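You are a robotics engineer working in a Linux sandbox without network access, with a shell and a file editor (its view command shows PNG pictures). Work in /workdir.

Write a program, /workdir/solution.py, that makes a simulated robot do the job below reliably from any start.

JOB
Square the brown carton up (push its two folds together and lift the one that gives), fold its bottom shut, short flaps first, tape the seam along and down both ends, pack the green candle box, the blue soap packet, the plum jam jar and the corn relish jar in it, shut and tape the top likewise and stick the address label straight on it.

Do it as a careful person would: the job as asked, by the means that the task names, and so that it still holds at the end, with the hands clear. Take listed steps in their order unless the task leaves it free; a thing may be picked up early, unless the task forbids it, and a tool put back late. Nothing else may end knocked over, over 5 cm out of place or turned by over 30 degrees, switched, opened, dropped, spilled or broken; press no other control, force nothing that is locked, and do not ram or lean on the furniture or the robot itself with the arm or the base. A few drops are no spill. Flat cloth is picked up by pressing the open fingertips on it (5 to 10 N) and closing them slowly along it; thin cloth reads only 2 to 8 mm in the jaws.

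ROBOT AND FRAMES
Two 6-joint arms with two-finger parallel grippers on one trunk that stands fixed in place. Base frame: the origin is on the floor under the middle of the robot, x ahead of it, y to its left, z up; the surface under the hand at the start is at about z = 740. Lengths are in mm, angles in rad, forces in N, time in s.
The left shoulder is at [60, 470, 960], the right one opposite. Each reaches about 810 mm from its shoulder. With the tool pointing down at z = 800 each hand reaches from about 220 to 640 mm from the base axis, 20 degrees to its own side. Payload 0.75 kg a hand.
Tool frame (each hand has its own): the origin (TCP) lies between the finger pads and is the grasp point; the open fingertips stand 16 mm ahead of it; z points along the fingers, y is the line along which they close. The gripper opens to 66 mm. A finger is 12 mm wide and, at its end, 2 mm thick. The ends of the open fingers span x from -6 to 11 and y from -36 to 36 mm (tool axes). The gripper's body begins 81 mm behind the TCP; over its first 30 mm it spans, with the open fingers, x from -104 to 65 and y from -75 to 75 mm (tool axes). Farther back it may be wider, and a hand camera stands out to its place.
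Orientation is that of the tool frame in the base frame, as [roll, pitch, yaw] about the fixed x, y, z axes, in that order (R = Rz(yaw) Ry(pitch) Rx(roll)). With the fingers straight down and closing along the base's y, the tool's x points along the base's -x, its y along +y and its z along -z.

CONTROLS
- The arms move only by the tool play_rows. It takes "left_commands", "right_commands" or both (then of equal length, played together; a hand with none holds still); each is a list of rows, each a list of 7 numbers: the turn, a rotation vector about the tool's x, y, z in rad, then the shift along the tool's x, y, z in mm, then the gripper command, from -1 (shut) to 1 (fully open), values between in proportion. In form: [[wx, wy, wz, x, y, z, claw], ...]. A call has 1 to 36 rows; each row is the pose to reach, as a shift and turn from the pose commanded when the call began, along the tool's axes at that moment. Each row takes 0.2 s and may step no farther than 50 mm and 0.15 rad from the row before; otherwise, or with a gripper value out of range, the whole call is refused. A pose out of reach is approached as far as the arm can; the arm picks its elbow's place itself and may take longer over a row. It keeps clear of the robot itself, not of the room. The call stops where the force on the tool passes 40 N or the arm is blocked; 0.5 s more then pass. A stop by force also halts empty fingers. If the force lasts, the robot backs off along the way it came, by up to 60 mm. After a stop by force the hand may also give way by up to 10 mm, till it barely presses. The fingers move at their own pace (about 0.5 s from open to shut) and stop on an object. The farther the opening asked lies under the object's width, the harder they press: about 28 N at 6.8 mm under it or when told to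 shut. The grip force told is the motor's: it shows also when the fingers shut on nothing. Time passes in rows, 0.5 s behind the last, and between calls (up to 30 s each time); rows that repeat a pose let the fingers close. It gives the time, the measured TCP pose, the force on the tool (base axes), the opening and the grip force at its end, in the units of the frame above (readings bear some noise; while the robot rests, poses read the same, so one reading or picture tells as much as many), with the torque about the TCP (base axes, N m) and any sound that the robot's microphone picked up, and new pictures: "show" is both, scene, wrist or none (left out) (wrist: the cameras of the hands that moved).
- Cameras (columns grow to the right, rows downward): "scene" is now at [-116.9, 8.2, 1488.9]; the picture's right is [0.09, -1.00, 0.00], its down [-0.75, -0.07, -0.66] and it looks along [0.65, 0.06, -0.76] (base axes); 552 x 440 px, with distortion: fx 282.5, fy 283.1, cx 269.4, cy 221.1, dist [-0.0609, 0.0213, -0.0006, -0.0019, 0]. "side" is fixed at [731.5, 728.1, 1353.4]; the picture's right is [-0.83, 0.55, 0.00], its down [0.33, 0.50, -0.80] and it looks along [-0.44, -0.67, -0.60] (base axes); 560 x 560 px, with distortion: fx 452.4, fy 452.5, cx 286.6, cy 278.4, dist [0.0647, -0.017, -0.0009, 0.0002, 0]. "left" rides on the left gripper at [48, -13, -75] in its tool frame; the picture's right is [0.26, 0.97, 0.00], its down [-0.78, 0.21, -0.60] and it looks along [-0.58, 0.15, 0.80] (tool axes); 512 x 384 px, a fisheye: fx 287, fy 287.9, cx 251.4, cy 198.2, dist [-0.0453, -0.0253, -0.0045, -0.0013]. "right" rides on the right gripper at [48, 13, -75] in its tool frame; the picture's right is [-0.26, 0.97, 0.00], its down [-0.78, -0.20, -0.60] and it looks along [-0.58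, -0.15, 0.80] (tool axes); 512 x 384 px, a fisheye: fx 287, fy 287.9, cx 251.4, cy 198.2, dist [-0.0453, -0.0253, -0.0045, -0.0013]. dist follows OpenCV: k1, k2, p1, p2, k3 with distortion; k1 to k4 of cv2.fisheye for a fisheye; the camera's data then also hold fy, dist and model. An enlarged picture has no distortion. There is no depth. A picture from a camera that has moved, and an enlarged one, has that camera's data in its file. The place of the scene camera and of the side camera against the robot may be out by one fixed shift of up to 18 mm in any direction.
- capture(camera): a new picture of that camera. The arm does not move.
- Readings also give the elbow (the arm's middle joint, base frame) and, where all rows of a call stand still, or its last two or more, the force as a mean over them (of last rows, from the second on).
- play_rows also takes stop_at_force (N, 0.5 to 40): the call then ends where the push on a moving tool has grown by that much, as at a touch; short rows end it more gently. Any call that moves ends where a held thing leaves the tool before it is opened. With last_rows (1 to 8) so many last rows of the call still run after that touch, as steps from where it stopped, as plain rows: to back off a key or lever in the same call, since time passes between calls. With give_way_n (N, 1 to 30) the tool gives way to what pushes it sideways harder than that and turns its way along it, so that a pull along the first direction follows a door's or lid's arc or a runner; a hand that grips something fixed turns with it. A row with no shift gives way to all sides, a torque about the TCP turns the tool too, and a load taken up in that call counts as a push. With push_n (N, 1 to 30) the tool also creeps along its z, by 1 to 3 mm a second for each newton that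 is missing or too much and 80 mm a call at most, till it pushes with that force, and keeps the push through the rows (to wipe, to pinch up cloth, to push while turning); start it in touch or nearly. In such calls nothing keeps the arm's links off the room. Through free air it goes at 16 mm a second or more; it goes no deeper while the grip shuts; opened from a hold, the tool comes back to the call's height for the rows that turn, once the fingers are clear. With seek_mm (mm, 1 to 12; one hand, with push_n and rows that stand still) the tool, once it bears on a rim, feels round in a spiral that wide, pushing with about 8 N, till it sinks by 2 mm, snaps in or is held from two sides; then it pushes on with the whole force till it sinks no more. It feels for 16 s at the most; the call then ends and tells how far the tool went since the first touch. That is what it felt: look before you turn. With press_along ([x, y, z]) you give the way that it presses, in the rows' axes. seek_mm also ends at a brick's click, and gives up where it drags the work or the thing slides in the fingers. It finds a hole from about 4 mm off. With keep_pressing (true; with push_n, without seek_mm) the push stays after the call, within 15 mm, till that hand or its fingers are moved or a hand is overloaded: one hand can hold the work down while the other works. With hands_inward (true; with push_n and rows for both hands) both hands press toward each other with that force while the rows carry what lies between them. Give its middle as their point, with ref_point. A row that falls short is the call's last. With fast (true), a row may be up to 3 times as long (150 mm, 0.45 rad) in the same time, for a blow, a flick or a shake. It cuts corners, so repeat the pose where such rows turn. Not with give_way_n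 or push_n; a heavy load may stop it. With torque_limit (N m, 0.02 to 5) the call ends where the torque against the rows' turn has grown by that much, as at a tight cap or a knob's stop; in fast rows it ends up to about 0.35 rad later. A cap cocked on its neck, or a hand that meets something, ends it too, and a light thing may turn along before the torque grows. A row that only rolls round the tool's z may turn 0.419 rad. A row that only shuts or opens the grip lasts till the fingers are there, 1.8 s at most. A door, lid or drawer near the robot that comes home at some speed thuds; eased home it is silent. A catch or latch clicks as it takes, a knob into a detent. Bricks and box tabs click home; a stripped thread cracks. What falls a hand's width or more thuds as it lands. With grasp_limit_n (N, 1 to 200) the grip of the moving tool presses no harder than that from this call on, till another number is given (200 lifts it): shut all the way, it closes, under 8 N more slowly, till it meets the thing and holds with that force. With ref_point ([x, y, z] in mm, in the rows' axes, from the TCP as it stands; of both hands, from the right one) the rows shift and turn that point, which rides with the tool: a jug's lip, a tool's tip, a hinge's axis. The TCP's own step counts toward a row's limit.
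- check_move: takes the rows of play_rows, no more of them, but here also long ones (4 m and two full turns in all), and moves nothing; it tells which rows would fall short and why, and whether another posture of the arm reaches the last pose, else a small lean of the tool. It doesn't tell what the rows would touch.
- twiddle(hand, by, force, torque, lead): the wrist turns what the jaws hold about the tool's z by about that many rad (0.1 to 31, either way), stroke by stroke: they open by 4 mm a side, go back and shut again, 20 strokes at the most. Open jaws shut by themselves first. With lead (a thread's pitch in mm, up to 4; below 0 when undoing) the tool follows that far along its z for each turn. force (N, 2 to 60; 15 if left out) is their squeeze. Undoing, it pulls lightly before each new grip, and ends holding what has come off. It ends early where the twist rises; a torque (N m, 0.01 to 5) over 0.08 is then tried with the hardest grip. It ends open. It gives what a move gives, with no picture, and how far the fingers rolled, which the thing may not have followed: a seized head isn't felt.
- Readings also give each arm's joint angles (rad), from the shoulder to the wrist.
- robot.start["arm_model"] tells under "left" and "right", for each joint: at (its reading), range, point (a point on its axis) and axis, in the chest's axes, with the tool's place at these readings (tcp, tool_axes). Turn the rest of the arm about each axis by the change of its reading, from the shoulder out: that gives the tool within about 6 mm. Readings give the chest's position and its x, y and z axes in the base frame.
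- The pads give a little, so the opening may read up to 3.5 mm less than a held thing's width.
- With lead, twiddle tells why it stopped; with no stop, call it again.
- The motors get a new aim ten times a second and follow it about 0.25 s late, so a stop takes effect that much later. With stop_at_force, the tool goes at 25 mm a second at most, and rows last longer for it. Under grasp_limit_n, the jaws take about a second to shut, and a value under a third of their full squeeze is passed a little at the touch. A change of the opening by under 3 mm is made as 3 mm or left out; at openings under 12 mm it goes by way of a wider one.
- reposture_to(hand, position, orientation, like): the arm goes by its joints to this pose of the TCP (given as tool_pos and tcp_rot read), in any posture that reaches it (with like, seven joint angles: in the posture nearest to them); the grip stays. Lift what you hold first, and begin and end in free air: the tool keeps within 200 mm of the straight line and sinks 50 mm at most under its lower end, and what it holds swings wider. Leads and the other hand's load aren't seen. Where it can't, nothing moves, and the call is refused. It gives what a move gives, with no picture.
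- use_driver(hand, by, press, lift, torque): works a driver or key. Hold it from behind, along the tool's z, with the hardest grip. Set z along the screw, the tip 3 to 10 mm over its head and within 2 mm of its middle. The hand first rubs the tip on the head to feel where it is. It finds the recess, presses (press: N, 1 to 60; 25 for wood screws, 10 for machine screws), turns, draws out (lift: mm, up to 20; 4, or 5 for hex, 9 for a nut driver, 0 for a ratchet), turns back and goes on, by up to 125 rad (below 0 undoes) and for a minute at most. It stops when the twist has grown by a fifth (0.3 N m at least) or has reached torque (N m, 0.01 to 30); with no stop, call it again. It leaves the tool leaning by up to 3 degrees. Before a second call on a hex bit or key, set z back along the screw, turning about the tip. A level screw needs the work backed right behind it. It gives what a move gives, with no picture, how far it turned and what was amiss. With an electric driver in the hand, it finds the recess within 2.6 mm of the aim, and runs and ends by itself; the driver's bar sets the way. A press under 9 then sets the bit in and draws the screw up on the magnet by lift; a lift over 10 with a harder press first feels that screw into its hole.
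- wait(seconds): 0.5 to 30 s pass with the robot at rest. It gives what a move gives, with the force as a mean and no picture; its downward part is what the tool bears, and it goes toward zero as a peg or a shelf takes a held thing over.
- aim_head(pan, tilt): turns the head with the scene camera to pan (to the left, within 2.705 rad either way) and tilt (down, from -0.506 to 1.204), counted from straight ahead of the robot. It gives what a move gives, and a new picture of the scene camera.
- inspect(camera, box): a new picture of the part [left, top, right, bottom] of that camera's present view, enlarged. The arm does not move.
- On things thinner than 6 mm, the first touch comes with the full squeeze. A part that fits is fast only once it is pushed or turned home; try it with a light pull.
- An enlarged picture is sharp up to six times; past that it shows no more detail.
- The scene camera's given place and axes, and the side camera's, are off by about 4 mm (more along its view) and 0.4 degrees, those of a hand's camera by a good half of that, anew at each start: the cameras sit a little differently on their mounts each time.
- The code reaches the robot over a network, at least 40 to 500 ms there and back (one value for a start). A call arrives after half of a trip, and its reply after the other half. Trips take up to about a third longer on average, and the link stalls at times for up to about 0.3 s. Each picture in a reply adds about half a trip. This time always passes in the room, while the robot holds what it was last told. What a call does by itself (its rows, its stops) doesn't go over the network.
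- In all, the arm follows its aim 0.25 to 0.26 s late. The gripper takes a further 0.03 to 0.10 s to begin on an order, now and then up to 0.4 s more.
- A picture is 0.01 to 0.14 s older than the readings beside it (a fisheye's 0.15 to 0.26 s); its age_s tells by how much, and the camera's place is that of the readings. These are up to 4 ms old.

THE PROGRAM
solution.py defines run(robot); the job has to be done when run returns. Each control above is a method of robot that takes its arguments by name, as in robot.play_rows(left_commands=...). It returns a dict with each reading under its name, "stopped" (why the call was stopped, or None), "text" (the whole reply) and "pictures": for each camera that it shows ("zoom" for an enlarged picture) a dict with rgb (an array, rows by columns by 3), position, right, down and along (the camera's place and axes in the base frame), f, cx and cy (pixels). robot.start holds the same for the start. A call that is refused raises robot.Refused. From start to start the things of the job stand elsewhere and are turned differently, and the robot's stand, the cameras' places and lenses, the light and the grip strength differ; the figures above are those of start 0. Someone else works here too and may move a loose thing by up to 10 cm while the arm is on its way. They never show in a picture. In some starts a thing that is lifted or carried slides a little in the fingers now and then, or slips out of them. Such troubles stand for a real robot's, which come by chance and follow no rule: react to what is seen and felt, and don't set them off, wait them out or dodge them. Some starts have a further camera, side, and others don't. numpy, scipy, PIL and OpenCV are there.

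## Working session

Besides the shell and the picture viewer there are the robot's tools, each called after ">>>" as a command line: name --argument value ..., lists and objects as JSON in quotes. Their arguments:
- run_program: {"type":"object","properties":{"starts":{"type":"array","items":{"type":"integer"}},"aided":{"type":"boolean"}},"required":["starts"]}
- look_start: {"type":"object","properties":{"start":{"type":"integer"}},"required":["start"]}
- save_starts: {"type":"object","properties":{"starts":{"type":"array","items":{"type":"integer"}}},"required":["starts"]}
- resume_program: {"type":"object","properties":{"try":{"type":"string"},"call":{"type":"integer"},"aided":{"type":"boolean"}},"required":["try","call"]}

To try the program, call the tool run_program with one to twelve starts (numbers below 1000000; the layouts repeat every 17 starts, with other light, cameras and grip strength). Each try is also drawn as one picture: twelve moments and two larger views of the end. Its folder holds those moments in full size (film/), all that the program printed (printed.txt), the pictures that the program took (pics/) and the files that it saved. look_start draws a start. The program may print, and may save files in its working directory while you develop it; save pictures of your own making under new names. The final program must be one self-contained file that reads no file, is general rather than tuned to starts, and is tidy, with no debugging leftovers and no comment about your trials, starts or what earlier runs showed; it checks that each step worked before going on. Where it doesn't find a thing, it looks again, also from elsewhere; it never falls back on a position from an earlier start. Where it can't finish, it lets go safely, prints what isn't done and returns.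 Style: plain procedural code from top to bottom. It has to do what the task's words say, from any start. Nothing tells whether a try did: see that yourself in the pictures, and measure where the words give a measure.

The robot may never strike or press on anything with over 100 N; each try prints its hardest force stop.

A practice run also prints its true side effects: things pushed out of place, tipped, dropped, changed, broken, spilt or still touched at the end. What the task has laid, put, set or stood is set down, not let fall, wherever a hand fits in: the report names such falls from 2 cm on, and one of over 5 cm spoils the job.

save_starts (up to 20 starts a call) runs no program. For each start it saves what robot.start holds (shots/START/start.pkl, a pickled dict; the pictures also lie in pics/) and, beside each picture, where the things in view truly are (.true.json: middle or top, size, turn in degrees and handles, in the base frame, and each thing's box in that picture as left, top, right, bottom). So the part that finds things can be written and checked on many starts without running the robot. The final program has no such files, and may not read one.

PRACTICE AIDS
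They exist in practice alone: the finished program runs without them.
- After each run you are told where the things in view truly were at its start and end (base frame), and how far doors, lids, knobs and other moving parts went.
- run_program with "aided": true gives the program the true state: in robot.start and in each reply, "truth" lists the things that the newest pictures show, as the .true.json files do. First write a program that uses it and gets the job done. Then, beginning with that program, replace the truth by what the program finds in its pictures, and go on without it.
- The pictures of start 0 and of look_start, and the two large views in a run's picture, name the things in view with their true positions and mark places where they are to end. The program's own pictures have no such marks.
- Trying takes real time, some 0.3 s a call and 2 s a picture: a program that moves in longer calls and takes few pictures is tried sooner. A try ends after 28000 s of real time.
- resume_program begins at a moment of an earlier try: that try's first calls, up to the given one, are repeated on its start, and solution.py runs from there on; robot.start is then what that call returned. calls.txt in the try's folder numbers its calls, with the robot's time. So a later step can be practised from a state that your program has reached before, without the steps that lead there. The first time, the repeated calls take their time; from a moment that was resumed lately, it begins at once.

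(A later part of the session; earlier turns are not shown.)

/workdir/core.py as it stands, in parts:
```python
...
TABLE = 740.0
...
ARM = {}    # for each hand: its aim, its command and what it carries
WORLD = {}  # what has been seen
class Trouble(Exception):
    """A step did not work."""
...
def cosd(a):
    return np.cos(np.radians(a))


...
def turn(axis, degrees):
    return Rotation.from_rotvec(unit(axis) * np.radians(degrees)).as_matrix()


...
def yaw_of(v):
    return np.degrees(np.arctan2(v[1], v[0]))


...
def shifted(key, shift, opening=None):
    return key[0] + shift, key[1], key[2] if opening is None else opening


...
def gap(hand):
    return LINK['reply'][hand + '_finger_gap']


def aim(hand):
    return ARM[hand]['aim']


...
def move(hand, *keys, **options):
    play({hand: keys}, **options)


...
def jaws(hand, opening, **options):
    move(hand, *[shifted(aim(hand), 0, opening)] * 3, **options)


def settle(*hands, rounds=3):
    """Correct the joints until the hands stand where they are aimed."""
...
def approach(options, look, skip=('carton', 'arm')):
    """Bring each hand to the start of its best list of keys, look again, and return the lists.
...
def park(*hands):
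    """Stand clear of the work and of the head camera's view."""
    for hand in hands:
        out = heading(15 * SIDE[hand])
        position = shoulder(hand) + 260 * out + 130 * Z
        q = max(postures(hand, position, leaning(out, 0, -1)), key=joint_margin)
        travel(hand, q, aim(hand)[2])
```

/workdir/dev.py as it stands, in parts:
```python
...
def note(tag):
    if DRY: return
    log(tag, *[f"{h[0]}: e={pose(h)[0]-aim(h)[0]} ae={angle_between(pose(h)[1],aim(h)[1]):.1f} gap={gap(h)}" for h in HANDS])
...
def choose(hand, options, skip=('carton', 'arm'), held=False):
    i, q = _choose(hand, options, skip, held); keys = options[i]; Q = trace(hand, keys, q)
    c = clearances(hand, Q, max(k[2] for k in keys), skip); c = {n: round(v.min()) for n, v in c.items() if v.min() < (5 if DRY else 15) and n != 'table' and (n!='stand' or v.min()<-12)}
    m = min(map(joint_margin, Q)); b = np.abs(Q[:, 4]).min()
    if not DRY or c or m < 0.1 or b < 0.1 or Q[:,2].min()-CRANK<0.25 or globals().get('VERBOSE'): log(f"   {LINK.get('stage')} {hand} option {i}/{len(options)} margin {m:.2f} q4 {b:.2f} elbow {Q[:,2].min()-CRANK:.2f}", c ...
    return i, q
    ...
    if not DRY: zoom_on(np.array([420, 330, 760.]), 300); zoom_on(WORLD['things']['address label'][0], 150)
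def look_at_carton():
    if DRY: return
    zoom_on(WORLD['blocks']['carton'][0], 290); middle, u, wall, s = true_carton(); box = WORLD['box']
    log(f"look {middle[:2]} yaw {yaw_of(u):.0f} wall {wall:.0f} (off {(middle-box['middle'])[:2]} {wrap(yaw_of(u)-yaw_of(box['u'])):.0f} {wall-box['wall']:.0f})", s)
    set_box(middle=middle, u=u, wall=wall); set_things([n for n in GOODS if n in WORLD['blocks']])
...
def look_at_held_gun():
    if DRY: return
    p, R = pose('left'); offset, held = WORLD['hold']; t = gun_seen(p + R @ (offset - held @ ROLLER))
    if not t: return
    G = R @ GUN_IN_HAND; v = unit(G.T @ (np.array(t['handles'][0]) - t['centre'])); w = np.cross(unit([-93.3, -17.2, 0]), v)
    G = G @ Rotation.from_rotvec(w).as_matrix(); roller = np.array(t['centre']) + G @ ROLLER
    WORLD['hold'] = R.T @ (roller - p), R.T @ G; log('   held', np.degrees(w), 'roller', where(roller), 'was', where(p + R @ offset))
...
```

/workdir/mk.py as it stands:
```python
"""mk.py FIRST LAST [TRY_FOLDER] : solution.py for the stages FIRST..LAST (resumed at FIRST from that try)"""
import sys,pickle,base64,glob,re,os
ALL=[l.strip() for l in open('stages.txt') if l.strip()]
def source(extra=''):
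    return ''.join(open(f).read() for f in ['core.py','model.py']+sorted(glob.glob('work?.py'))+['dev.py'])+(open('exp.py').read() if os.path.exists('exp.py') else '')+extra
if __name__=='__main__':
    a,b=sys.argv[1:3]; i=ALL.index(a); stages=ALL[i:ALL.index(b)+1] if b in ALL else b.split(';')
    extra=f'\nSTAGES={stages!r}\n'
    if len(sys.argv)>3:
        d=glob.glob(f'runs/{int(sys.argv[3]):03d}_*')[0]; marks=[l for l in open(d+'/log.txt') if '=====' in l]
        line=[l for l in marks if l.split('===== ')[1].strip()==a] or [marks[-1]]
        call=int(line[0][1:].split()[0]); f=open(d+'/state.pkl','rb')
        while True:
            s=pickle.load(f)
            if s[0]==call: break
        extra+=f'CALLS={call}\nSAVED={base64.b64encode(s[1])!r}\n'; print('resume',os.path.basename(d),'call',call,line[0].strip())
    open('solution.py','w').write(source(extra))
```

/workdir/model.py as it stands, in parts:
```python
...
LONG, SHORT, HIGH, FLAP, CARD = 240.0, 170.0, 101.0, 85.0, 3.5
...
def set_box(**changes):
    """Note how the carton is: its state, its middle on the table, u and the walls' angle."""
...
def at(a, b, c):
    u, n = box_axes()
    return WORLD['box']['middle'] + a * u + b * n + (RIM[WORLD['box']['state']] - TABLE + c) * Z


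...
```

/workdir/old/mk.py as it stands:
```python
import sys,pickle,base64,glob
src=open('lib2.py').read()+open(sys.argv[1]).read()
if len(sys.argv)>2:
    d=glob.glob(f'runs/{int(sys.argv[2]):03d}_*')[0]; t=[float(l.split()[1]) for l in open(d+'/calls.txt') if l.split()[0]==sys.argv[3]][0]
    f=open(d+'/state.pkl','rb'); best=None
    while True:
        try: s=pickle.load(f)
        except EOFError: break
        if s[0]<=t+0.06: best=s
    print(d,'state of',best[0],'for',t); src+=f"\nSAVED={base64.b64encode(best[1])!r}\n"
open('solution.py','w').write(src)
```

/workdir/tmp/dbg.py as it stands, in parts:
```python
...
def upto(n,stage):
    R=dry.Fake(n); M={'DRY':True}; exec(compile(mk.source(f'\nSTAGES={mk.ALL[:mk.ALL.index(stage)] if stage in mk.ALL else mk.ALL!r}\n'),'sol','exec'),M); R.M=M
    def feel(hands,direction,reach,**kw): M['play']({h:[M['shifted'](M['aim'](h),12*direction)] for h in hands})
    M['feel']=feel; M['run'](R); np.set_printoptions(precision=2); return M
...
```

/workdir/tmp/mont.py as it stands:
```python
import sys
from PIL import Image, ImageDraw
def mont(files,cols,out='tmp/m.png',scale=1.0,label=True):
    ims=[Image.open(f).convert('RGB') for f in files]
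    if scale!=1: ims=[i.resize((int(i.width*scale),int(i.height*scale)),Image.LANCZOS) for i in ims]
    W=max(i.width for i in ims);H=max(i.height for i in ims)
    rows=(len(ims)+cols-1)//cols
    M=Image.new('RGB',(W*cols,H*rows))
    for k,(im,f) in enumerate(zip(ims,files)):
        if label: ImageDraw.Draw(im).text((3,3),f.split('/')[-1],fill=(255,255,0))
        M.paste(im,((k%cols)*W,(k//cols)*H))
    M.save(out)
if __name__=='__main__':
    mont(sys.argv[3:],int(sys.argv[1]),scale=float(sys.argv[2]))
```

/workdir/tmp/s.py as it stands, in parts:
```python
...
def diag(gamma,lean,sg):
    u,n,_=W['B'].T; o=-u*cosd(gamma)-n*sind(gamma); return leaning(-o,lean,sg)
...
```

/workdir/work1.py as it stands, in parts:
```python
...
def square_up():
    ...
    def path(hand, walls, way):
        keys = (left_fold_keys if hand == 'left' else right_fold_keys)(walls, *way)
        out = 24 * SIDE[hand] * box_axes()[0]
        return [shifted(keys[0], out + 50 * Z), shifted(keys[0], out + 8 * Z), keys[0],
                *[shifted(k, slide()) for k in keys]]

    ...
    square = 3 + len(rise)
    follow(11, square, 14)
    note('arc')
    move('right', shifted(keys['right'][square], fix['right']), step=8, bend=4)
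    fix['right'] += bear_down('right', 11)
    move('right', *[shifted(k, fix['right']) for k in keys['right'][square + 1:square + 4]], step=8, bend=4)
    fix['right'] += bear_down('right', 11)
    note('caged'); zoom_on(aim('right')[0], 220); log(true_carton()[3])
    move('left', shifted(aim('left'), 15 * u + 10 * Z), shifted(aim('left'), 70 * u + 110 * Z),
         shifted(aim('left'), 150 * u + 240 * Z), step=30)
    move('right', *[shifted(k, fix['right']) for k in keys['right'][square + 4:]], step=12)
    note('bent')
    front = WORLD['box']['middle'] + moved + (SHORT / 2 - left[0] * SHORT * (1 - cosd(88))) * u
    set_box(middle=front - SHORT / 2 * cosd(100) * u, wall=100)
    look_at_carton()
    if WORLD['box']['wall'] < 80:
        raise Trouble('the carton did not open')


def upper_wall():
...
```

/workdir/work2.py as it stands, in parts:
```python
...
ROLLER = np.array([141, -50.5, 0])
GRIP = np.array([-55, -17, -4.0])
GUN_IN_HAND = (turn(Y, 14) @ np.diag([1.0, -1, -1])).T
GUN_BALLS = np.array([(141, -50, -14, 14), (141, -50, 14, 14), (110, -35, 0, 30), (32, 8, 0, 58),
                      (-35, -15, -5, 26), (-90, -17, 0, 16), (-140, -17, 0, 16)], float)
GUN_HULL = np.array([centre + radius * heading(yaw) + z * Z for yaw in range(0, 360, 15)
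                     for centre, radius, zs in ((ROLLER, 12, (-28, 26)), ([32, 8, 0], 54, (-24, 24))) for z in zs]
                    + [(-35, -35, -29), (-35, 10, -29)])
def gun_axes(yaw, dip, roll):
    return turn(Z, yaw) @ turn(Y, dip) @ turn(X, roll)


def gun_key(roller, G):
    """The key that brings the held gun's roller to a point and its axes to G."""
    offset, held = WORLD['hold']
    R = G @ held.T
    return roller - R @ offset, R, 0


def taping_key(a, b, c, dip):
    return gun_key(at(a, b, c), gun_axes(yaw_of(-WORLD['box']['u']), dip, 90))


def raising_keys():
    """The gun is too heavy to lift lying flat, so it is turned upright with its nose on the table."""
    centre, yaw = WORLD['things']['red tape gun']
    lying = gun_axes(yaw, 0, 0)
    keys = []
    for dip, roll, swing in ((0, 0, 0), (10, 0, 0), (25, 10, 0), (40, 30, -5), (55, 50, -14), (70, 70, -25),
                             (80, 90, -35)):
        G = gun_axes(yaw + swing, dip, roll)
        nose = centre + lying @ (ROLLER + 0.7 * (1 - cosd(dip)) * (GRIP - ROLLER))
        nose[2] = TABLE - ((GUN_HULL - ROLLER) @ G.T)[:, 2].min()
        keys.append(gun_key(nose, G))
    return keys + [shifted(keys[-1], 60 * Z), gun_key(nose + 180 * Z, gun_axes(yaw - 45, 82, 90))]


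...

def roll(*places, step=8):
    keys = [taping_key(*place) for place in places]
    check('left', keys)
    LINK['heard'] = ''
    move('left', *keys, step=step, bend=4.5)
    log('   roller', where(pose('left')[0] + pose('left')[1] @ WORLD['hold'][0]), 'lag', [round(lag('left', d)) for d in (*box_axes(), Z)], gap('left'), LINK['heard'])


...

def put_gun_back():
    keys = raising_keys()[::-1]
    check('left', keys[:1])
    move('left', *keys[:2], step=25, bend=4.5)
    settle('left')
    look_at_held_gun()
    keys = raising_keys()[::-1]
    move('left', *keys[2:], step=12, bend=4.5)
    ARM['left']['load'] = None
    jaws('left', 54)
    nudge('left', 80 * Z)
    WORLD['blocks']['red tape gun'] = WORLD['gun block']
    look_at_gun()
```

```bash
cd /workdir; export OMP_NUM_THREADS=1; python3 - <<'E'
import re
s=open('work1.py').read()
old=s[s.index("    move('left', shifted(aim('left'), 15 * u + 10 * Z), shifted"):s.index("    look_at_carton()\n    if WORLD['box']['wall'] < 80:")]
new='''    front = WORLD['box']['middle'] + moved + (SHORT / 2 - left[0] * SHORT * (1 - cosd(88))) * u
    set_box(middle=front - SHORT / 2 * cosd(100) * u, wall=100)
    move('left', shifted(aim('left'), 12 * u + 10 * Z), shifted(aim('left'), 30 * u + 45 * Z))
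    park('left')
    move('right', *[shifted(k, fix['right']) for k in keys['right'][square + 4:]], step=12)
    note('bent')
'''
s=s.replace(old,new); open('work1.py','w').write(s)
s=open('work2.py').read()
s=s.replace("GUN_IN_HAND = (turn(Y, 14) @ np.diag([1.0, -1, -1])).T\n","")
old=s[s.index("def gun_key"):s.index("def roll(")]
new='''def gun_key(roller, G, hold=None):
    """The key that brings the held gun's roller to a point and its axes to G."""
    offset, held = hold or WORLD['hold']
    R = G @ held.T
    return roller - R @ offset, R, 0


def taping_key(a, b, c, dip, hold=None):
    return gun_key(at(a, b, c), gun_axes(yaw_of(-WORLD['box']['u']), dip, 90), hold)


def raising_keys(swing, draw, hold=None):
    """The gun is too heavy to lift lying flat, so it is turned upright with its nose on the table."""
    centre, yaw = WORLD['things']['red tape gun']
    lying = gun_axes(yaw, 0, 0)
    keys = []
    for dip, roll, share in ((0, 0, 0), (10, 0, 0), (25, 10, 0), (40, 30, 0.15), (55, 50, 0.4), (70, 70, 0.7),
                             (80, 90, 1)):
        G = gun_axes(yaw - share * swing, dip, roll)
        nose = centre + lying @ (ROLLER + draw * (1 - cosd(dip)) * (GRIP - ROLLER))
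        nose[2] = TABLE - ((GUN_HULL - ROLLER) @ G.T)[:, 2].min()
        keys.append(gun_key(nose, G, hold))
    return keys + [shifted(keys[-1], 60 * Z), gun_key(nose + 180 * Z, gun_axes(yaw - 45, 82, 90), hold)]


def take_gun():
    def keys(tilt, swing, draw):
        held = (turn(Y, tilt) @ np.diag([1.0, -1, -1])).T
        hold = held @ (ROLLER - GRIP), held
        up = raising_keys(swing, draw, hold)
        return [shifted(up[0], 60 * Z, 54), shifted(up[0], 0, 54), *up, taping_key(0, 150, 60, 85, hold),
                taping_key(-160, 0, 0, 92, hold), taping_key(150, 0, -60, 20, hold)]

    ways = [(tilt, swing, draw) for tilt in (14, 6, -2) for swing in (35, 15) for draw in (0.7, 0.3)]
    way = approach({'left': lambda: [keys(*way) for way in ways]}, look_at_gun,
                   ('carton', 'arm', 'red tape gun'))['left']
    move('left', way[1], step=15)
    jaws('left', 0)
    if not 15 < gap('left') < 28:
        raise Trouble('the handle is not between the fingers')
    held = way[1][1].T @ gun_axes(WORLD['things']['red tape gun'][1], 0, 0)
    WORLD['hold'] = held @ (ROLLER - GRIP), held
    ARM['left']['load'] = np.c_[(GUN_BALLS[:, :3] - GRIP) @ held.T, GUN_BALLS[:, 3]]
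    WORLD['gun block'] = WORLD['blocks'].pop('red tape gun')
    move('left', *way[3:9], step=15, bend=4.5)
    move('left', *way[9:11], step=25, bend=4.5)
    note('gun up'); WORLD['held0'] = held


'''
s=s.replace(old,new)
old=s[s.index("def put_gun_back"):s.index("    ARM['left']['load'] = None")]
new='''def put_gun_back():
    ways = [(swing, draw) for swing in (35, 15) for draw in (0.7, 0.3)]
    way = ways[choose('left', [[aim('left'), *raising_keys(*way)[::-1]] for way in ways], held=True)[0]]
    move('left', *raising_keys(*way)[:-3:-1], step=25, bend=4.5)
    settle('left')
    look_at_held_gun()
    move('left', *raising_keys(*way)[-3::-1], step=12, bend=4.5)
'''
s=s.replace(old,new); open('work2.py','w').write(s)
s=open('dev.py').read()
s=s.replace("G = R @ GUN_IN_HAND;","G = R @ WORLD['held0'];")
s=s.replace("and n != 'table' and","and n != 'table' and")
open('dev.py','w').write(s)
E
python3 dry.py 2>&1 | cut -c1-160 | grep -v "check \[-80\|option 0/1"
```

```text
--- 0: 109 calls 279.9 s, cpu 2
   square_up left option 29/81 margin 0.50 q4 0.58 elbow 1.54 {'blue soap packet': -1}
   put_gun_back left option 0/4 margin 0.12 q4 0.74 elbow 1.00 {'leaflet': 3}
--- 1: 106 calls 277.5 s, cpu 2
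   square_up left option 0/81 margin 0.49 q4 0.57 elbow 1.52 {'blue soap packet': 3}
--- 2: 106 calls 282.7 s, cpu 3
--- 3: 106 calls 281.9 s, cpu 3
   square_up left option 1/81 margin 0.39 q4 0.53 elbow 1.31 {'blue soap packet': 4}
   put_gun_back left option 0/4 margin 0.11 q4 0.74 elbow 1.09 {'leaflet': 4}
--- 4: 113 calls 298.7 s, cpu 2
   square_up left option 28/81 margin 0.57 q4 0.37 elbow 1.71 {'blue soap packet': -6, 'plum jam jar': 0, 'corn relish jar': -8}
--- 5: 108 calls 273.1 s, cpu 3
   take_gun left option 3/12 margin 0.09 q4 0.70 elbow 1.47 {}
   put_gun_back left option 3/4 margin 0.09 q4 0.74 elbow 1.65 {}
--- 6: 110 calls 289.5 s, cpu 3
   square_up left option 0/81 margin 0.37 q4 0.44 elbow 1.26 {'blue soap packet': 2}
   put_gun_back left option 0/4 margin 0.12 q4 0.74 elbow 1.38 {'leaflet': -5}
--- 7: 106 calls 282.3 s, cpu 3
--- 8: 66 calls 174.5 s, cpu 2
TROUBLE in take_gun the left hand cannot reach [630. 362. 825.] ['take_gun:924', 'approach:463', 'choose:1037', 'choose:402']
--- 9: 106 calls 282.7 s, cpu 2
   square_up left option 14/81 margin 0.07 q4 0.69 elbow 0.67 {}
   put_gun_back left option 0/4 margin 0.06 q4 0.74 elbow 0.43 {'leaflet': -16}
--- 10: 109 calls 293.3 s, cpu 2
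   square_up right option 6/8 margin 0.75 q4 0.60 elbow 1.52 {'feeder': -12}
   put_gun_back left option 0/4 margin 0.10 q4 0.74 elbow 0.51 {'leaflet': -18}
--- 11: 113 calls 306.1 s, cpu 2
   square_up right option 6/8 margin 0.70 q4 0.56 elbow 1.37 {'feeder': -21}
   square_up left option 32/54 margin 0.46 q4 0.26 elbow 2.13 {'corn relish jar': -2}
--- 12: 106 calls 277.1 s, cpu 2
--- 13: 105 calls 278.5 s, cpu 2
--- 14: 112 calls 303.7 s, cpu 3
   put_gun_back left option 0/4 margin 0.07 q4 0.74 elbow 1.04 {'leaflet': -15}
--- 15: 110 calls 285.7 s, cpu 2
   square_up left option 19/54 margin 0.44 q4 0.49 elbow 1.42 {'plum jam jar': -8}
   put_gun_back left option 0/4 margin 0.12 q4 0.74 elbow 1.03 {'leaflet': -8}
--- 16: 105 calls 275.7 s, cpu 2
```

```bash
cd /workdir; export OMP_NUM_THREADS=1; cat > tmp/t.py <<'E'
import sys; sys.path.insert(0,'/workdir/tmp'); from dbg import *
M=upto(8,'take_gun')
for tilt in (6,-2):
  for draw in (0.7,1.2):
    held = (M['turn'](M['Y'], tilt) @ np.diag([1.0, -1, -1])).T; hold=held@(M['ROLLER']-M['GRIP']),held
    k=M['raising_keys'](35,draw,hold); print(tilt,draw,[ (round(float(np.linalg.norm(p-199.7*R[:,2]-M['shoulder']('left')))),round(float(p[2]-199.7*R[2,2]))) for p,R,_ in k])
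    print([ [round(float(q[1]),2) for q in M['postures']('left',p,R)][:1] for p,R,_ in k])
E
python3 tmp/t.py | grep -v option
```

```text
6 0.7 [(587, 964), (601, 992), (598, 1023), (564, 1022), (507, 991), (440, 953), (408, 930), (408, 990), (441, 1110)]
[[1.12], [], [1.11], [0.9], [0.74], [0.64], [0.63], [0.48], [0.28]]
6 1.2 [(587, 964), (600, 992), (595, 1023), (554, 1022), (488, 991), (416, 953), (397, 930), (397, 990), (435, 1110)]
[[1.12], [1.19], [1.08], [0.85], [0.68], [0.59], [0.6], [0.45], [0.26]]
-2 0.7 [(577, 965), (591, 998), (588, 1036), (556, 1041), (502, 1015), (438, 980), (407, 958), (411, 1018), (452, 1138)]
[[1.06], [1.09], [1.0], [0.82], [0.68], [0.58], [0.56], [0.42], [0.25]]
-2 1.2 [(577, 965), (590, 998), (585, 1036), (547, 1041), (484, 1015), (416, 980), (397, 958), (401, 1018), (447, 1138)]
[[1.06], [1.09], [0.98], [0.79], [0.63], [0.52], [0.53], [0.39], [0.23]]
```

```bash
cd /workdir; export OMP_NUM_THREADS=1; python3 - <<'E'
s=open('work2.py').read()
s=s.replace("def raising_keys(swing, draw, hold=None):","def raising_keys(swing, draw, cant, hold=None):")
s=s.replace("G = gun_axes(yaw - share * swing, dip, roll)","G = gun_axes(yaw - share * swing, dip, max(roll, cant * (1 + dip / 20) * (dip < 30)))")
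s=s.replace("GRIP = np.array([-55, -17, -4.0])\n","GRIP = np.array([-55, -17, -4.0])\nRAISINGS = [(swing, draw, cant) for cant in (0, 8) for swing in (35, 15) for draw in (0.7, 0.3)]\n")
old=s[s.index("def take_gun"):s.index("def roll(")]
new='''def take_gun():
    held = (turn(Y, 14) @ np.diag([1.0, -1, -1])).T
    WORLD['hold'] = held @ (ROLLER - GRIP), held

    def options():
        taping = [taping_key(0, 150, 60, 85), taping_key(-160, 0, 0, 92), taping_key(150, 0, -60, 20)]
        return [[shifted(up[0], 60 * Z, 54), shifted(up[0], 0, 54), *up, *taping]
                for up in (raising_keys(*way) for way in RAISINGS)]

    keys = approach({'left': options}, look_at_gun, ('carton', 'arm', 'red tape gun'))['left']
    move('left', keys[1], step=15)
    jaws('left', 0)
    if not 15 < gap('left') < 28:
        raise Trouble('the handle is not between the fingers')
    ARM['left']['load'] = np.c_[(GUN_BALLS[:, :3] - GRIP) @ held.T, GUN_BALLS[:, 3]]
    WORLD['gun block'] = WORLD['blocks'].pop('red tape gun')
    move('left', *keys[3:9], step=15, bend=4.5)
    move('left', *keys[9:11], step=25, bend=4.5)
    note('gun up'); WORLD['held0'] = held


'''
s=s.replace(old,new)
s=s.replace("""    ways = [(swing, draw) for swing in (35, 15) for draw in (0.7, 0.3)]
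    way = ways[choose('left', [[aim('left'), *raising_keys(*way)[::-1]] for way in ways], held=True)[0]]
""","""    way = RAISINGS[choose('left', [[aim('left'), *raising_keys(*way)[::-1]] for way in RAISINGS],
                          ('carton', 'arm', 'leaflet'), held=True)[0]]
""")
s=s.replace("def gun_key(roller, G, hold=None):","def gun_key(roller, G):").replace("offset, held = hold or WORLD['hold']","offset, held = WORLD['hold']")
s=s.replace("def taping_key(a, b, c, dip, hold=None):","def taping_key(a, b, c, dip):").replace(", dip, 90), hold)",", dip, 90))")
s=s.replace("def raising_keys(swing, draw, cant, hold=None):","def raising_keys(swing, draw, cant):").replace("gun_key(nose, G, hold)","gun_key(nose, G)").replace("gun_axes(yaw - 45, 82, 90), hold)","gun_axes(yaw - 45, 82, 90))")
open('work2.py','w').write(s)
E
python3 dry.py 2 3 5 8 9 10 14 2>&1 | cut -c1-160 | grep -v "check \[-80\|square_up"; python3 mk.py survey put_gun_back
```

```text
--- 2: 105 calls 281.1 s, cpu 3
--- 3: 105 calls 280.3 s, cpu 3
--- 5: 108 calls 273.1 s, cpu 3
   take_gun left option 3/8 margin 0.09 q4 0.70 elbow 1.47 {}
   put_gun_back left option 7/8 margin 0.09 q4 0.62 elbow 1.65 {}
--- 8: 105 calls 279.5 s, cpu 2
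--- 9: 105 calls 281.3 s, cpu 2
--- 10: 108 calls 291.5 s, cpu 2
--- 14: 111 calls 301.9 s, cpu 4
```

>>> run_program --starts '[3,11,1]' --aided true

```text
start 3: the program ran to its end; ended at 68 s after 44 calls; force stops 0; side effects: none; picture: runs/068_start3/film.png
truly, at the start (base frame, mm): brown carton middle [415.0, 5.0, 742.0], turned -90.0 degrees; green candle box middle [415.0, 325.0, 760.0], turned 98.0 degrees; brown carton inside top [370.0, 5.0, 828.0], turned -90.0 degrees; blue soap packet middle [410.0, 198.0, 755.0], turned -4.0 degrees; plum jam jar middle [311.0, 368.0, 773.0], turned 159.0 degrees; corn relish jar middle [305.0, 205.0, 773.0], turned -90.0 degrees; address label middle [495.0, -400.0, 815.0], turned -90.0 degrees; red tape gun middle [550.0, 306.0, 769.0], turned -82.0 degrees; brown carton front bottom flap middle [321.0, 5.0, 742.0], turned to 0.0 degrees (shut 90.0, open 0.0); brown carton left bottom flap middle [325.0, 40.0, 749.0], turned to 0.0 degrees (shut 90.0, open 0.0); brown carton back bottom flap middle [321.0, -165.0, 752.0], turned to 0.0 degrees (shut 90.0, open 0.0); brown carton left wall middle [415.0, 40.0, 749.0], turned to 2.0 degrees (shut 90.0, open 0.0); brown carton back wall middle [415.0, -165.0, 752.0], turned to 178.0 degrees (shut 90.0, open 0.0); brown carton left top flap middle [505.0, 40.0, 749.0], turned to 0.0 degrees (shut 90.0, open 0.0); brown carton front top flap middle [509.0, 5.0, 742.0], turned to 0.0 degrees (shut 90.0, open 0.0); brown carton back top flap middle [509.0, -165.0, 752.0], turned to 0.0 degrees (shut 90.0, open 0.0)
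truly, at the end (base frame, mm): brown carton middle [418.0, -118.0, 742.0], turned -90.0 degrees; green candle box middle [415.0, 325.0, 760.0], turned 98.0 degrees; brown carton inside top [373.0, -118.0, 828.0], turned -90.0 degrees; blue soap packet middle [410.0, 198.0, 755.0], turned -4.0 degrees; plum jam jar middle [311.0, 368.0, 773.0], turned 159.0 degrees; corn relish jar middle [305.0, 205.0, 773.0], turned -90.0 degrees; address label middle [495.0, -400.0, 815.0], turned -90.0 degrees; brown carton back wall middle [417.0, -223.0, 880.0], turned to 127.8 degrees (shut 90.0, open 0.0); brown carton back bottom flap middle [323.0, -222.0, 880.0], turned to 0.0 degrees (shut 90.0, open 0.0); brown carton left wall middle [418.0, -49.0, 812.0], turned to 52.2 degrees (shut 90.0, open 0.0); brown carton back top flap middle [511.0, -223.0, 880.0], turned to 0.0 degrees (shut 90.0, open 0.0); brown carton left bottom flap middle [328.0, -48.0, 812.0], turned to 0.0 degrees (shut 90.0, open 0.0); brown carton left top flap middle [508.0, -50.0, 812.0], turned to 0.0 degrees (shut 90.0, open 0.0); brown carton right wall middle [417.0, -292.0, 810.0], turned to 52.2 degrees (shut 90.0, open 0.0); brown carton right bottom flap middle [327.0, -291.0, 810.0], turned to -0.0 degrees (shut 90.0, open 0.0); brown carton right top flap middle [507.0, -293.0, 810.0], turned to -0.0 degrees (shut 90.0, open 0.0)
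truly, parts that move: brown carton front bottom flap turns from 90 (shut) to 0 (open) degrees: 0 at the start, 0 to 0.6 on the way, 0.6 at the end; brown carton left bottom flap turns from 90 (shut) to 0 (open) degrees: 0 at the start, 0 to 0 on the way, 0 at the end; brown carton back bottom flap turns from 90 (shut) to 0 (open) degrees: 0 at the start, 0 to 0 on the way, 0 at the end; brown carton left wall turns from 90 (shut) to 0 (open) degrees: 2 at the start, 2 to 103.6 on the way, 52.2 at the end; brown carton back wall turns from 90 (shut) to 0 (open) degrees: 178 at the start, 76.4 to 178 on the way, 127.8 at the end; brown carton left top flap turns from 90 (shut) to 0 (open) degrees: 0 at the start, 0 to 0 on the way, 0 at the end; brown carton front top flap turns from 90 (shut) to 0 (open) degrees: 0 at the start, 0 to 0 on the way, 0 at the end; brown carton back top flap turns from 90 (shut) to 0 (open) degrees: 0 at the start, 0 to 0 on the way, 0 at the end
TROUBLE in stand_up the carton fell shut again ['stand_up:719']

start 11: the program ran to its end; ended at 99 s after 58 calls; force stops 0; side effects: none; picture: runs/068_start11/film.png
truly, at the start (base frame, mm): brown carton middle [322.0, 52.0, 742.0], turned -80.0 degrees; green candle box middle [359.0, 437.0, 760.0], turned -92.0 degrees; brown carton inside top [278.0, 45.0, 828.0], turned -80.0 degrees; blue soap packet middle [363.0, 340.0, 755.0], turned -1.0 degrees; plum jam jar middle [282.0, 440.0, 773.0], turned -179.0 degrees; corn relish jar middle [273.0, 312.0, 773.0], turned -25.0 degrees; address label middle [407.0, -308.0, 815.0], turned -123.0 degrees; brown carton left wall middle [316.0, 87.0, 749.0], turned to 2.0 degrees (shut 90.0, open 0.0);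 brown carton left bottom flap middle [227.0, 72.0, 749.0], turned to 0.0 degrees (shut 90.0, open 0.0); brown carton front bottom flap middle [229.0, 37.0, 742.0], turned to 0.0 degrees (shut 90.0, open 0.0); brown carton left top flap middle [405.0, 102.0, 749.0], turned to 0.0 degrees (shut 90.0, open 0.0); brown carton front top flap middle [414.0, 68.0, 742.0], turned to 0.0 degrees (shut 90.0, open 0.0); brown carton back wall middle [351.0, -115.0, 752.0], turned to 178.0 degrees (shut 90.0, open 0.0); brown carton back bottom flap middle [258.0, -131.0, 752.0], turned to 0.0 degrees (shut 90.0, open 0.0); brown carton back top flap middle [443.0, -99.0, 752.0], turned to 0.0 degrees (shut 90.0, open 0.0); red tape gun middle [517.0, 445.0, 769.0], turned -100.0 degrees
truly, at the end (base frame, mm): brown carton middle [354.0, -26.0, 742.0], turned -84.0 degrees; green candle box middle [359.0, 437.0, 760.0], turned -92.0 degrees; brown carton inside top [310.0, -31.0, 829.0], turned -84.0 degrees; blue soap packet middle [363.0, 340.0, 755.0], turned -1.0 degrees; plum jam jar middle [282.0, 440.0, 773.0], turned -179.0 degrees; corn relish jar middle [273.0, 312.0, 773.0], turned -25.0 degrees; address label middle [421.0, -368.0, 815.0], turned -129.0 degrees; brown carton back wall middle [373.0, -195.0, 752.0], turned to 178.0 degrees (shut 90.0, open 0.0); brown carton back bottom flap middle [279.0, -205.0, 752.0], turned to 0.0 degrees (shut 90.0, open 0.0); brown carton front bottom flap middle [261.0, -36.0, 742.0], turned to 0.1 degrees (shut 90.0, open 0.0); brown carton left wall middle [351.0, 9.0, 749.0], turned to 2.0 degrees (shut 90.0, open 0.0); brown carton left bottom flap middle [261.0, -1.0, 749.0], turned to 0.0 degrees (shut 90.0, open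 0.0); brown carton back top flap middle [466.0, -185.0, 752.0], turned to 0.0 degrees (shut 90.0, open 0.0); brown carton front top flap middle [448.0, -16.0, 742.0], turned to -0.0 degrees (shut 90.0, open 0.0); brown carton left top flap middle [440.0, 19.0, 749.0], turned to 0.0 degrees (shut 90.0, open 0.0); label feeder middle [441.0, -384.0, 777.0], turned -129.0 degrees
truly, parts that move: brown carton left wall turns from 90 (shut) to 0 (open) degrees: 2 at the start, 2 to 2 on the way, 2 at the end; brown carton left bottom flap turns from 90 (shut) to 0 (open) degrees: 0 at the start, 0 to 0 on the way, 0 at the end; brown carton front bottom flap turns from 90 (shut) to 0 (open) degrees: 0 at the start, 0 to 0.1 on the way, 0.1 at the end; brown carton left top flap turns from 90 (shut) to 0 (open) degrees: 0 at the start, 0 to 0 on the way, 0 at the end; brown carton front top flap turns from 90 (shut) to 0 (open) degrees: 0 at the start, 0 to 0 on the way, -0 at the end; brown carton back wall turns from 90 (shut) to 0 (open) degrees: 178 at the start, 178 to 178 on the way, 178 at the end; brown carton back bottom flap turns from 90 (shut) to 0 (open) degrees: 0 at the start, 0 to 0 on the way, 0 at the end; brown carton back top flap turns from 90 (shut) to 0 (open) degrees: 0 at the start, 0 to 0 on the way, 0 at the end
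TROUBLE in square_up the carton did not open ['square_up:675']

start 1: the program ran to its end; ended at 65 s after 40 calls; force stops 0; side effects: none; picture: runs/068_start1/film.png
truly, at the start (base frame, mm): brown carton middle [415.0, 105.0, 742.0], turned -90.0 degrees; green candle box middle [333.0, 484.0, 760.0], turned -99.0 degrees; brown carton inside top [370.0, 105.0, 828.0], turned -90.0 degrees; blue soap packet middle [410.0, 298.0, 755.0], turned -4.0 degrees; plum jam jar middle [335.0, 375.0, 773.0], turned 77.0 degrees; corn relish jar middle [324.0, 295.0, 773.0], turned -175.0 degrees; address label middle [495.0, -300.0, 815.0], turned -90.0 degrees; brown carton back bottom flap middle [321.0, -65.0, 752.0], turned to 0.0 degrees (shut 90.0, open 0.0); brown carton back wall middle [415.0, -65.0, 752.0], turned to 178.0 degrees (shut 90.0, open 0.0); brown carton front bottom flap middle [321.0, 105.0, 742.0], turned to 0.0 degrees (shut 90.0, open 0.0); brown carton left bottom flap middle [325.0, 140.0, 749.0], turned to 0.0 degrees (shut 90.0, open 0.0); brown carton back top flap middle [509.0, -65.0, 752.0], turned to 0.0 degrees (shut 90.0, open 0.0); brown carton left wall middle [415.0, 140.0, 749.0], turned to 2.0 degrees (shut 90.0, open 0.0); brown carton front top flap middle [509.0, 105.0, 742.0], turned to 0.0 degrees (shut 90.0, open 0.0); brown carton left top flap middle [505.0, 140.0, 749.0], turned to 0.0 degrees (shut 90.0, open 0.0); red tape gun middle [550.0, 406.0, 769.0], turned -82.0 degrees
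truly, at the end (base frame, mm): brown carton middle [416.0, 50.0, 742.0], turned -91.0 degrees; green candle box middle [333.0, 484.0, 760.0], turned -99.0 degrees; brown carton inside top [372.0, 51.0, 828.0], turned -91.0 degrees; blue soap packet middle [410.0, 298.0, 755.0], turned -4.0 degrees; plum jam jar middle [335.0, 375.0, 773.0], turned 77.0 degrees; corn relish jar middle [324.0, 295.0, 773.0], turned -175.0 degrees; address label middle [495.0, -300.0, 815.0], turned -90.0 degrees; brown carton back wall middle [414.0, -120.0, 752.0], turned to 178.0 degrees (shut 90.0, open 0.0); brown carton back bottom flap middle [320.0, -118.0, 752.0], turned to 0.0 degrees (shut 90.0, open 0.0); brown carton back top flap middle [508.0, -121.0, 752.0], turned to 0.1 degrees (shut 90.0, open 0.0); brown carton front bottom flap middle [322.0, 51.0, 742.0], turned to 0.0 degrees (shut 90.0, open 0.0); brown carton left wall middle [417.0, 85.0, 749.0], turned to 2.0 degrees (shut 90.0, open 0.0); brown carton front top flap middle [510.0, 49.0, 742.0], turned to 0.0 degrees (shut 90.0, open 0.0); brown carton left bottom flap middle [327.0, 87.0, 749.0], turned to 0.0 degrees (shut 90.0, open 0.0); brown carton left top flap middle [507.0, 84.0, 749.0], turned to 0.0 degrees (shut 90.0, open 0.0); label feeder middle [521.0, -300.0, 777.0], turned -90.0 degrees
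truly, parts that move: brown carton back bottom flap turns from 90 (shut) to 0 (open) degrees: 0 at the start, 0 to 0 on the way, 0 at the end; brown carton back wall turns from 90 (shut) to 0 (open) degrees: 178 at the start, 178 to 178 on the way, 178 at the end; brown carton front bottom flap turns from 90 (shut) to 0 (open) degrees: 0 at the start, 0 to 0 on the way, 0 at the end; brown carton left bottom flap turns from 90 (shut) to 0 (open) degrees: 0 at the start, 0 to 0 on the way, 0 at the end; brown carton back top flap turns from 90 (shut) to 0 (open) degrees: 0 at the start, 0 to 0.1 on the way, 0.1 at the end; brown carton left wall turns from 90 (shut) to 0 (open) degrees: 2 at the start, 2 to 2 on the way, 2 at the end; brown carton front top flap turns from 90 (shut) to 0 (open) degrees: 0 at the start, 0 to 0 on the way, 0 at the end; brown carton left top flap turns from 90 (shut) to 0 (open) degrees: 0 at the start, 0 to 0 on the way, 0 at the end
TROUBLE in square_up the carton did not open ['square_up:675']
```

```bash
cd /workdir; for s in 3 11 1; do echo "-- $s"; cut -c1-190 runs/068_start$s/log.txt | grep -v option; ls runs/068_start$s/pics | tr '\n' ' '; echo; done
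```

```text
-- 3
[0 0.0] ===== survey
[5 7.7] ===== square_up
[8 19.1] look [415.  -79.9] yaw 90 wall 2 (off [0.  0.1] 0 2) tilt=0 z=[740.0, 743.0] bbf=0 btf=0 bw=178 fbf=0 lbf=0 ltf=0 lw=2 rbf=-0
[22 33.1] squeezed l: e=[ 5.2 10.7  0.6] ae=0.7 gap=0.0 r: e=[  4.  -12.8  -0.7] ae=1.1 gap=56.6
[23 35.4] lifted 409.2 393.0 l: e=[8.6 9.4 0.9] ae=0.7 gap=0.0 r: e=[  6.4 -10.1   3.1] ae=1.3 gap=55.4
[24 35.4] tilt=0 z=[740.0, 744.0] bbf=0 btf=0 bw=146 fbf=-0 ftf=0 lbf=0 ltf=0 lw=34 rbf=-0
[25 39.1] arc l: e=[6.2 5.5 1.4] ae=0.8 gap=0.0 r: e=[ 4.6 -6.1  4.1] ae=1.0 gap=54.2
[27 42.8] caged l: e=[6.6 5.  1.3] ae=0.9 gap=0.0 r: e=[ 5.1 -2.6 11.2] ae=1.9 gap=65.9
[28 42.8] tilt=1 z=[740.0, 748.0] bbf=0 btf=0 bw=92 fbf=-0 lbf=0 ltf=0 lw=88 rbf=-0 rw=88
[31 54.3] bent l: e=[-1.6  0.8  0.3] ae=1.2 gap=0.0 r: e=[ 2.2 -2.4  8.4] ae=1.2 gap=65.9
[32 54.3] look [ 417.7 -108.3] yaw 91 wall 103 (off [2.7 3.1] 1 3) tilt=0 z=[740.0, 744.0] bbf=0 btf=0 bw=77 fbf=0 ftf=0 lw=103 rbf=-0 rtf=-0 rw=103
[32 54.3] ===== stand_up
[34 58.8] look [ 417.7 -108.3] yaw 91 wall 103 (off [0. 0.] 0 0) tilt=1 z=[740.0, 744.0] bbf=0 btf=0 bw=77 lbf=0 ltf=0 lw=103 rbf=-0 rtf=-0 rw=103
[43 67.6] look [ 418.  -158.2] yaw 90 wall 62 (off [  0.3 -49.9] -1 -42) tilt=0 z=[740.0, 743.0] bbf=0 btf=0 bw=118 fbf=1 lbf=0 ltf=0 lw=62 rbf=-0 rw=62
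[43 67.6] TROUBLE the carton fell shut again
[44 67.6] END tilt=0 z=[740.0, 743.0] bbf=0 btf=0 bw=126 fbf=1 lbf=0 ltf=0 lw=54 rtf=-0 rw=54
000_left.json 000_left.png 000_right.json 000_right.png 000_scene.json 000_scene.png 000_side.json 000_side.png 004_scene.json 004_scene.png 005_zoom.json 005_zoom.png 006_zoom.json 006_zoom.png 010_zoom.json 010_zoom.png 029_zoom.json 029_zoom.png 034_zoom.json 034_zoom.png 040_zoom.json 040_zoom.png 043_zoom.json 043_zoom.png 053_zoom.json 053_zoom.png 054_zoom.json 054_zoom.png 
-- 11
[0 0.0] ===== survey
[5 7.9] ===== square_up
[7 17.8] look [336.8 -31.7] yaw 100 wall 2 (off [-0.   0.1] 0 2) tilt=0 z=[740.0, 743.0] bbf=0 btf=0 bw=178 fbf=0 ftf=0 lbf=0 ltf=0 lw=2
[11 26.7] look [346.4  13.4] yaw 95 wall 2 (off [18.3 -4.2] -5 0) tilt=0 z=[740.0, 743.0] bbf=0 btf=0 bw=178 fbf=0 ftf=0 lbf=0 ltf=0 lw=2
[14 38.2] look [346.4  13.4] yaw 95 wall 2 (off [0. 0.] 0 0) tilt=0 z=[740.0, 743.0] bbf=0 btf=0 bw=178 fbf=0 ftf=0 lbf=0 ltf=0 lw=2
[43 72.1] squeezed l: e=[2.1 5.3 0.8] ae=0.5 gap=0.0 r: e=[1.3 1.8 2.9] ae=0.1 gap=53.6
[44 74.6] lifted 390.6 379.0 l: e=[1.4 5.4 0.9] ae=0.5 gap=0.0 r: e=[0.8 1.3 1.9] ae=0.4 gap=53.6
[45 74.6] tilt=0 z=[740.0, 744.0] bbf=0 btf=0 bw=178 fbf=0 ftf=0 lbf=0 ltf=0 lw=2
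[46 78.8] arc l: e=[5.2 7.6 1.5] ae=0.9 gap=0.0 r: e=[ 1.3 -1.8  2.6] ae=0.6 gap=53.6
[52 87.7] caged l: e=[5.3 7.4 1.5] ae=0.7 gap=0.0 r: e=[ 0.6 -1.7  0.6] ae=0.4 gap=65.5
[53 87.7] tilt=0 z=[740.0, 746.0] bbf=0 btf=0 bw=178 fbf=0 ftf=0 lbf=0 ltf=0 lw=2
[56 98.4] bent l: e=[-1.3 -0.4  1. ] ae=0.7 gap=0.0 r: e=[-0.7 -1.1  2.4] ae=0.4 gap=65.5
[57 98.4] look [ 362.9 -110.5] yaw 96 wall 2 (off [  2.3 -93.5] 1 -98) tilt=0 z=[740.0, 744.0] bbf=0 btf=0 bw=178 fbf=0 ftf=-0 lbf=0 ltf=0 lw=2
[57 98.4] TROUBLE the carton did not open
[58 98.4] END tilt=0 z=[740.0, 744.0] bbf=0 btf=0 bw=178 fbf=0 ftf=-0 lbf=0 ltf=0 lw=2
000_left.json 000_left.png 000_right.json 000_right.png 000_scene.json 000_scene.png 000_side.json 000_side.png 004_scene.json 004_scene.png 005_zoom.json 005_zoom.png 006_zoom.json 006_zoom.png 009_zoom.json 009_zoom.png 014_zoom.json 014_zoom.png 019_zoom.json 019_zoom.png 056_zoom.json 056_zoom.png 066_zoom.json 066_zoom.png 071_zoom.json 071_zoom.png 072_zoom.json 072_zoom.png 
-- 1
[0 0.0] ===== survey
[5 7.1] ===== square_up
[8 19.1] look [415.   20.1] yaw 90 wall 2 (off [0.  0.1] 0 2) tilt=0 z=[740.0, 743.0] bbf=0 btf=0 bw=178 fbf=0 ftf=0 lbf=0 ltf=0 lw=2 rbf=-0
[25 38.4] squeezed l: e=[3.6 0.6 1.8] ae=0.7 gap=0.0 r: e=[1.7 0.8 1.2] ae=0.4 gap=54.1
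[26 40.8] lifted 385.4 374.5 l: e=[4.7 1.1 3.9] ae=0.9 gap=0.0 r: e=[2.6 0.  2.8] ae=0.7 gap=54.1
[27 40.8] tilt=0 z=[740.0, 743.0] bbf=0 btf=0 bw=178 fbf=0 ftf=0 lbf=0 ltf=0 lw=2 rbf=-0
[28 44.7] arc l: e=[10.8  6.5  9.1] ae=1.5 gap=0.0 r: e=[ 2.7 -0.6  0.3] ae=0.9 gap=54.1
[34 53.1] caged l: e=[10.8  5.9  8.5] ae=1.5 gap=0.0 r: e=[ 2.8 -1.4 -1.1] ae=0.4 gap=66.0
[35 53.1] tilt=0 z=[740.0, 743.0] bbf=0 btf=0 bw=178 fbf=0 ftf=0 lbf=0 ltf=0 lw=2 rbf=-0
[38 64.4] bent l: e=[-3.1  2.  -3.7] ae=0.8 gap=0.0 r: e=[ 1.7 -0.2  2. ] ae=0.4 gap=66.0
[39 64.4] look [414.5 -34.9] yaw 89 wall 2 (off [ -0.5 -23.5] -1 -98) tilt=0 z=[740.0, 743.0] bbf=0 btf=0 bw=178 fbf=0 ftf=0 lbf=0 ltf=0 lw=2 rbf=-0
[39 64.4] TROUBLE the carton did not open
[40 64.4] END tilt=0 z=[740.0, 743.0] bbf=0 btf=0 bw=178 fbf=0 ftf=0 lbf=0 ltf=0 lw=2
000_left.json 000_left.png 000_right.json 000_right.png 000_scene.json 000_scene.png 000_side.json 000_side.png 004_scene.json 004_scene.png 005_zoom.json 005_zoom.png 006_zoom.json 006_zoom.png 010_zoom.json 010_zoom.png 033_zoom.json 033_zoom.png 043_zoom.json 043_zoom.png 048_zoom.json 048_zoom.png 049_zoom.json 049_zoom.png 
```

```bash
cd /workdir; python3 tmp/mont.py 3 0.7 runs/068_start1/pics/{010,033}_zoom.png runs/068_start11/pics/056_zoom.png runs/068_start3/pics/{040,043,053}_zoom.png; sed -n 8,27p runs/068_start1/calls.txt | cut -c1-150; grep option runs/068_start{1,3,11}/log.txt | cut -c1-160
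```

```text
8 19.3 s inspect
9 20.6 s play_rows
10 21.6 s play_rows
11 22.6 s play_rows
12 24.0 s play_rows
13 25.0 s play_rows
14 26.0 s play_rows
15 27.1 s play_rows
16 28.1 s play_rows
17 29.1 s play_rows
18 30.1 s play_rows
19 31.1 s play_rows
20 32.1 s play_rows
21 33.0 s play_rows
22 34.0 s play_rows
23 35.0 s play_rows
24 36.6 s play_rows
25 38.4 s play_rows
26 40.8 s play_rows
27 41.0 s inspect
runs/068_start1/log.txt:[5 7.1]    square_up right option 2/8 margin 0.48 q4 0.69 elbow 0.98 {}
runs/068_start1/log.txt:[5 7.1]    square_up right option 0/1 margin 0.48 q4 0.69 elbow 0.98 {}
runs/068_start1/log.txt:[5 7.1]    square_up right option 2/8 margin 0.48 q4 0.69 elbow 0.98 {}
runs/068_start1/log.txt:[5 7.1]    square_up left option 0/81 margin 0.49 q4 0.57 elbow 1.52 {'blue soap packet': 3, 'corn relish jar': 13}
runs/068_start1/log.txt:[5 7.1]    square_up right option 0/2 margin 0.59 q4 0.69 elbow 1.27 {}
runs/068_start1/log.txt:[5 7.1]    square_up left option 0/1 margin 0.49 q4 0.57 elbow 1.51 {'blue soap packet': 3, 'corn relish jar': 13}
runs/068_start1/log.txt:[6 15.1]    square_up right option 0/1 margin 0.59 q4 0.69 elbow 1.15 {}
runs/068_start3/log.txt:[5 7.7]    square_up right option 2/8 margin 0.71 q4 0.61 elbow 1.40 {}
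runs/068_start3/log.txt:[5 7.7]    square_up right option 0/1 margin 0.71 q4 0.61 elbow 1.40 {}
runs/068_start3/log.txt:[5 7.7]    square_up right option 2/8 margin 0.71 q4 0.61 elbow 1.40 {}
runs/068_start3/log.txt:[5 7.7]    square_up left option 1/81 margin 0.39 q4 0.53 elbow 1.31 {'blue soap packet': 5, 'corn relish jar': 15}
runs/068_start3/log.txt:[5 7.7]    square_up right option 0/2 margin 0.71 q4 0.61 elbow 1.59 {}
runs/068_start3/log.txt:[5 7.7]    square_up left option 0/1 margin 0.39 q4 0.53 elbow 1.29 {'blue soap packet': 5, 'corn relish jar': 15}
runs/068_start3/log.txt:[6 15.6]    square_up right option 0/1 margin 0.71 q4 0.61 elbow 1.48 {}
runs/068_start3/log.txt:[32 54.3]    stand_up left option 1/12 margin 0.44 q4 1.13 elbow 0.55 {}
runs/068_start11/log.txt:[5 7.9]    square_up right option 6/8 margin 0.70 q4 0.56 elbow 1.37 {'feeder': -21}
runs/068_start11/log.txt:[5 7.9]    square_up right option 0/1 margin 0.70 q4 0.56 elbow 1.37 {'feeder': -21}
runs/068_start11/log.txt:[5 7.9]    square_up right option 4/8 margin 0.74 q4 0.54 elbow 1.88 {}
runs/068_start11/log.txt:[11 26.7]    square_up right option 6/8 margin 0.65 q4 0.57 elbow 1.27 {}
runs/068_start11/log.txt:[11 26.7]    square_up left option 18/54 margin 0.53 q4 0.55 elbow 1.61 {'corn relish jar': 13}
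runs/068_start11/log.txt:[11 26.7]    square_up right option 0/2 margin 0.70 q4 0.57 elbow 1.52 {}
runs/068_start11/log.txt:[11 26.7]    square_up left option 0/1 margin 0.53 q4 0.55 elbow 1.61 {'corn relish jar': 13}
runs/068_start11/log.txt:[12 32.0]    square_up right option 0/1 margin 0.70 q4 0.57 elbow 1.41 {}
```

View /workdir/tmp/m.png

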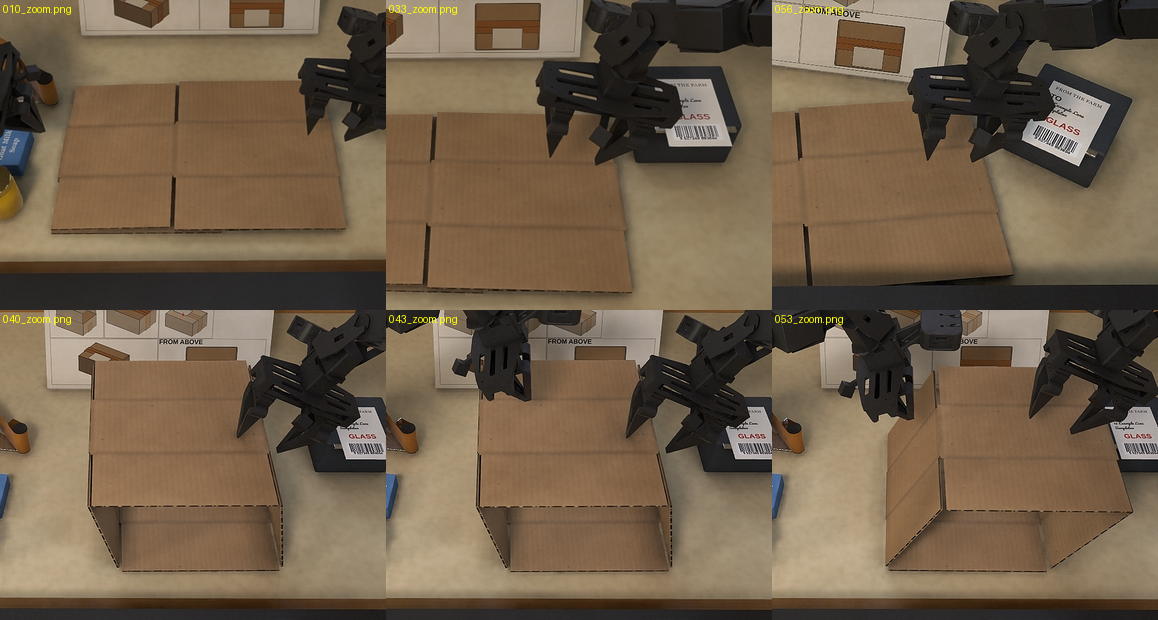

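```bash
cd /workdir; ls runs/068_start3/film; sed -n 26,44p runs/068_start3/calls.txt | tr '\n' ';'; python3 tmp/mont.py 3 0.7 $(ls runs/068_start3/film/* | sed -n 7,12p)
```

```text
00_0s.png
01_8s.png
02_9s.png
03_16s.png
04_21s.png
05_27s.png
06_39s.png
07_44s.png
08_50s.png
09_59s.png
10_64s.png
11_68s.png
26 40.4 s play_rows;27 42.8 s play_rows;28 43.0 s inspect;29 44.3 s play_rows;30 50.2 s play_rows;31 54.3 s play_rows;32 54.5 s inspect;33 58.8 s play_rows;34 59.0 s inspect;35 59.9 s play_rows;36 60.7 s play_rows;37 61.6 s play_rows;38 62.6 s play_rows;39 64.1 s play_rows;40 65.1 s play_rows;41 66.2 s play_rows;42 67.6 s play_rows;43 67.7 s inspect;44 68.0 s inspect;
```

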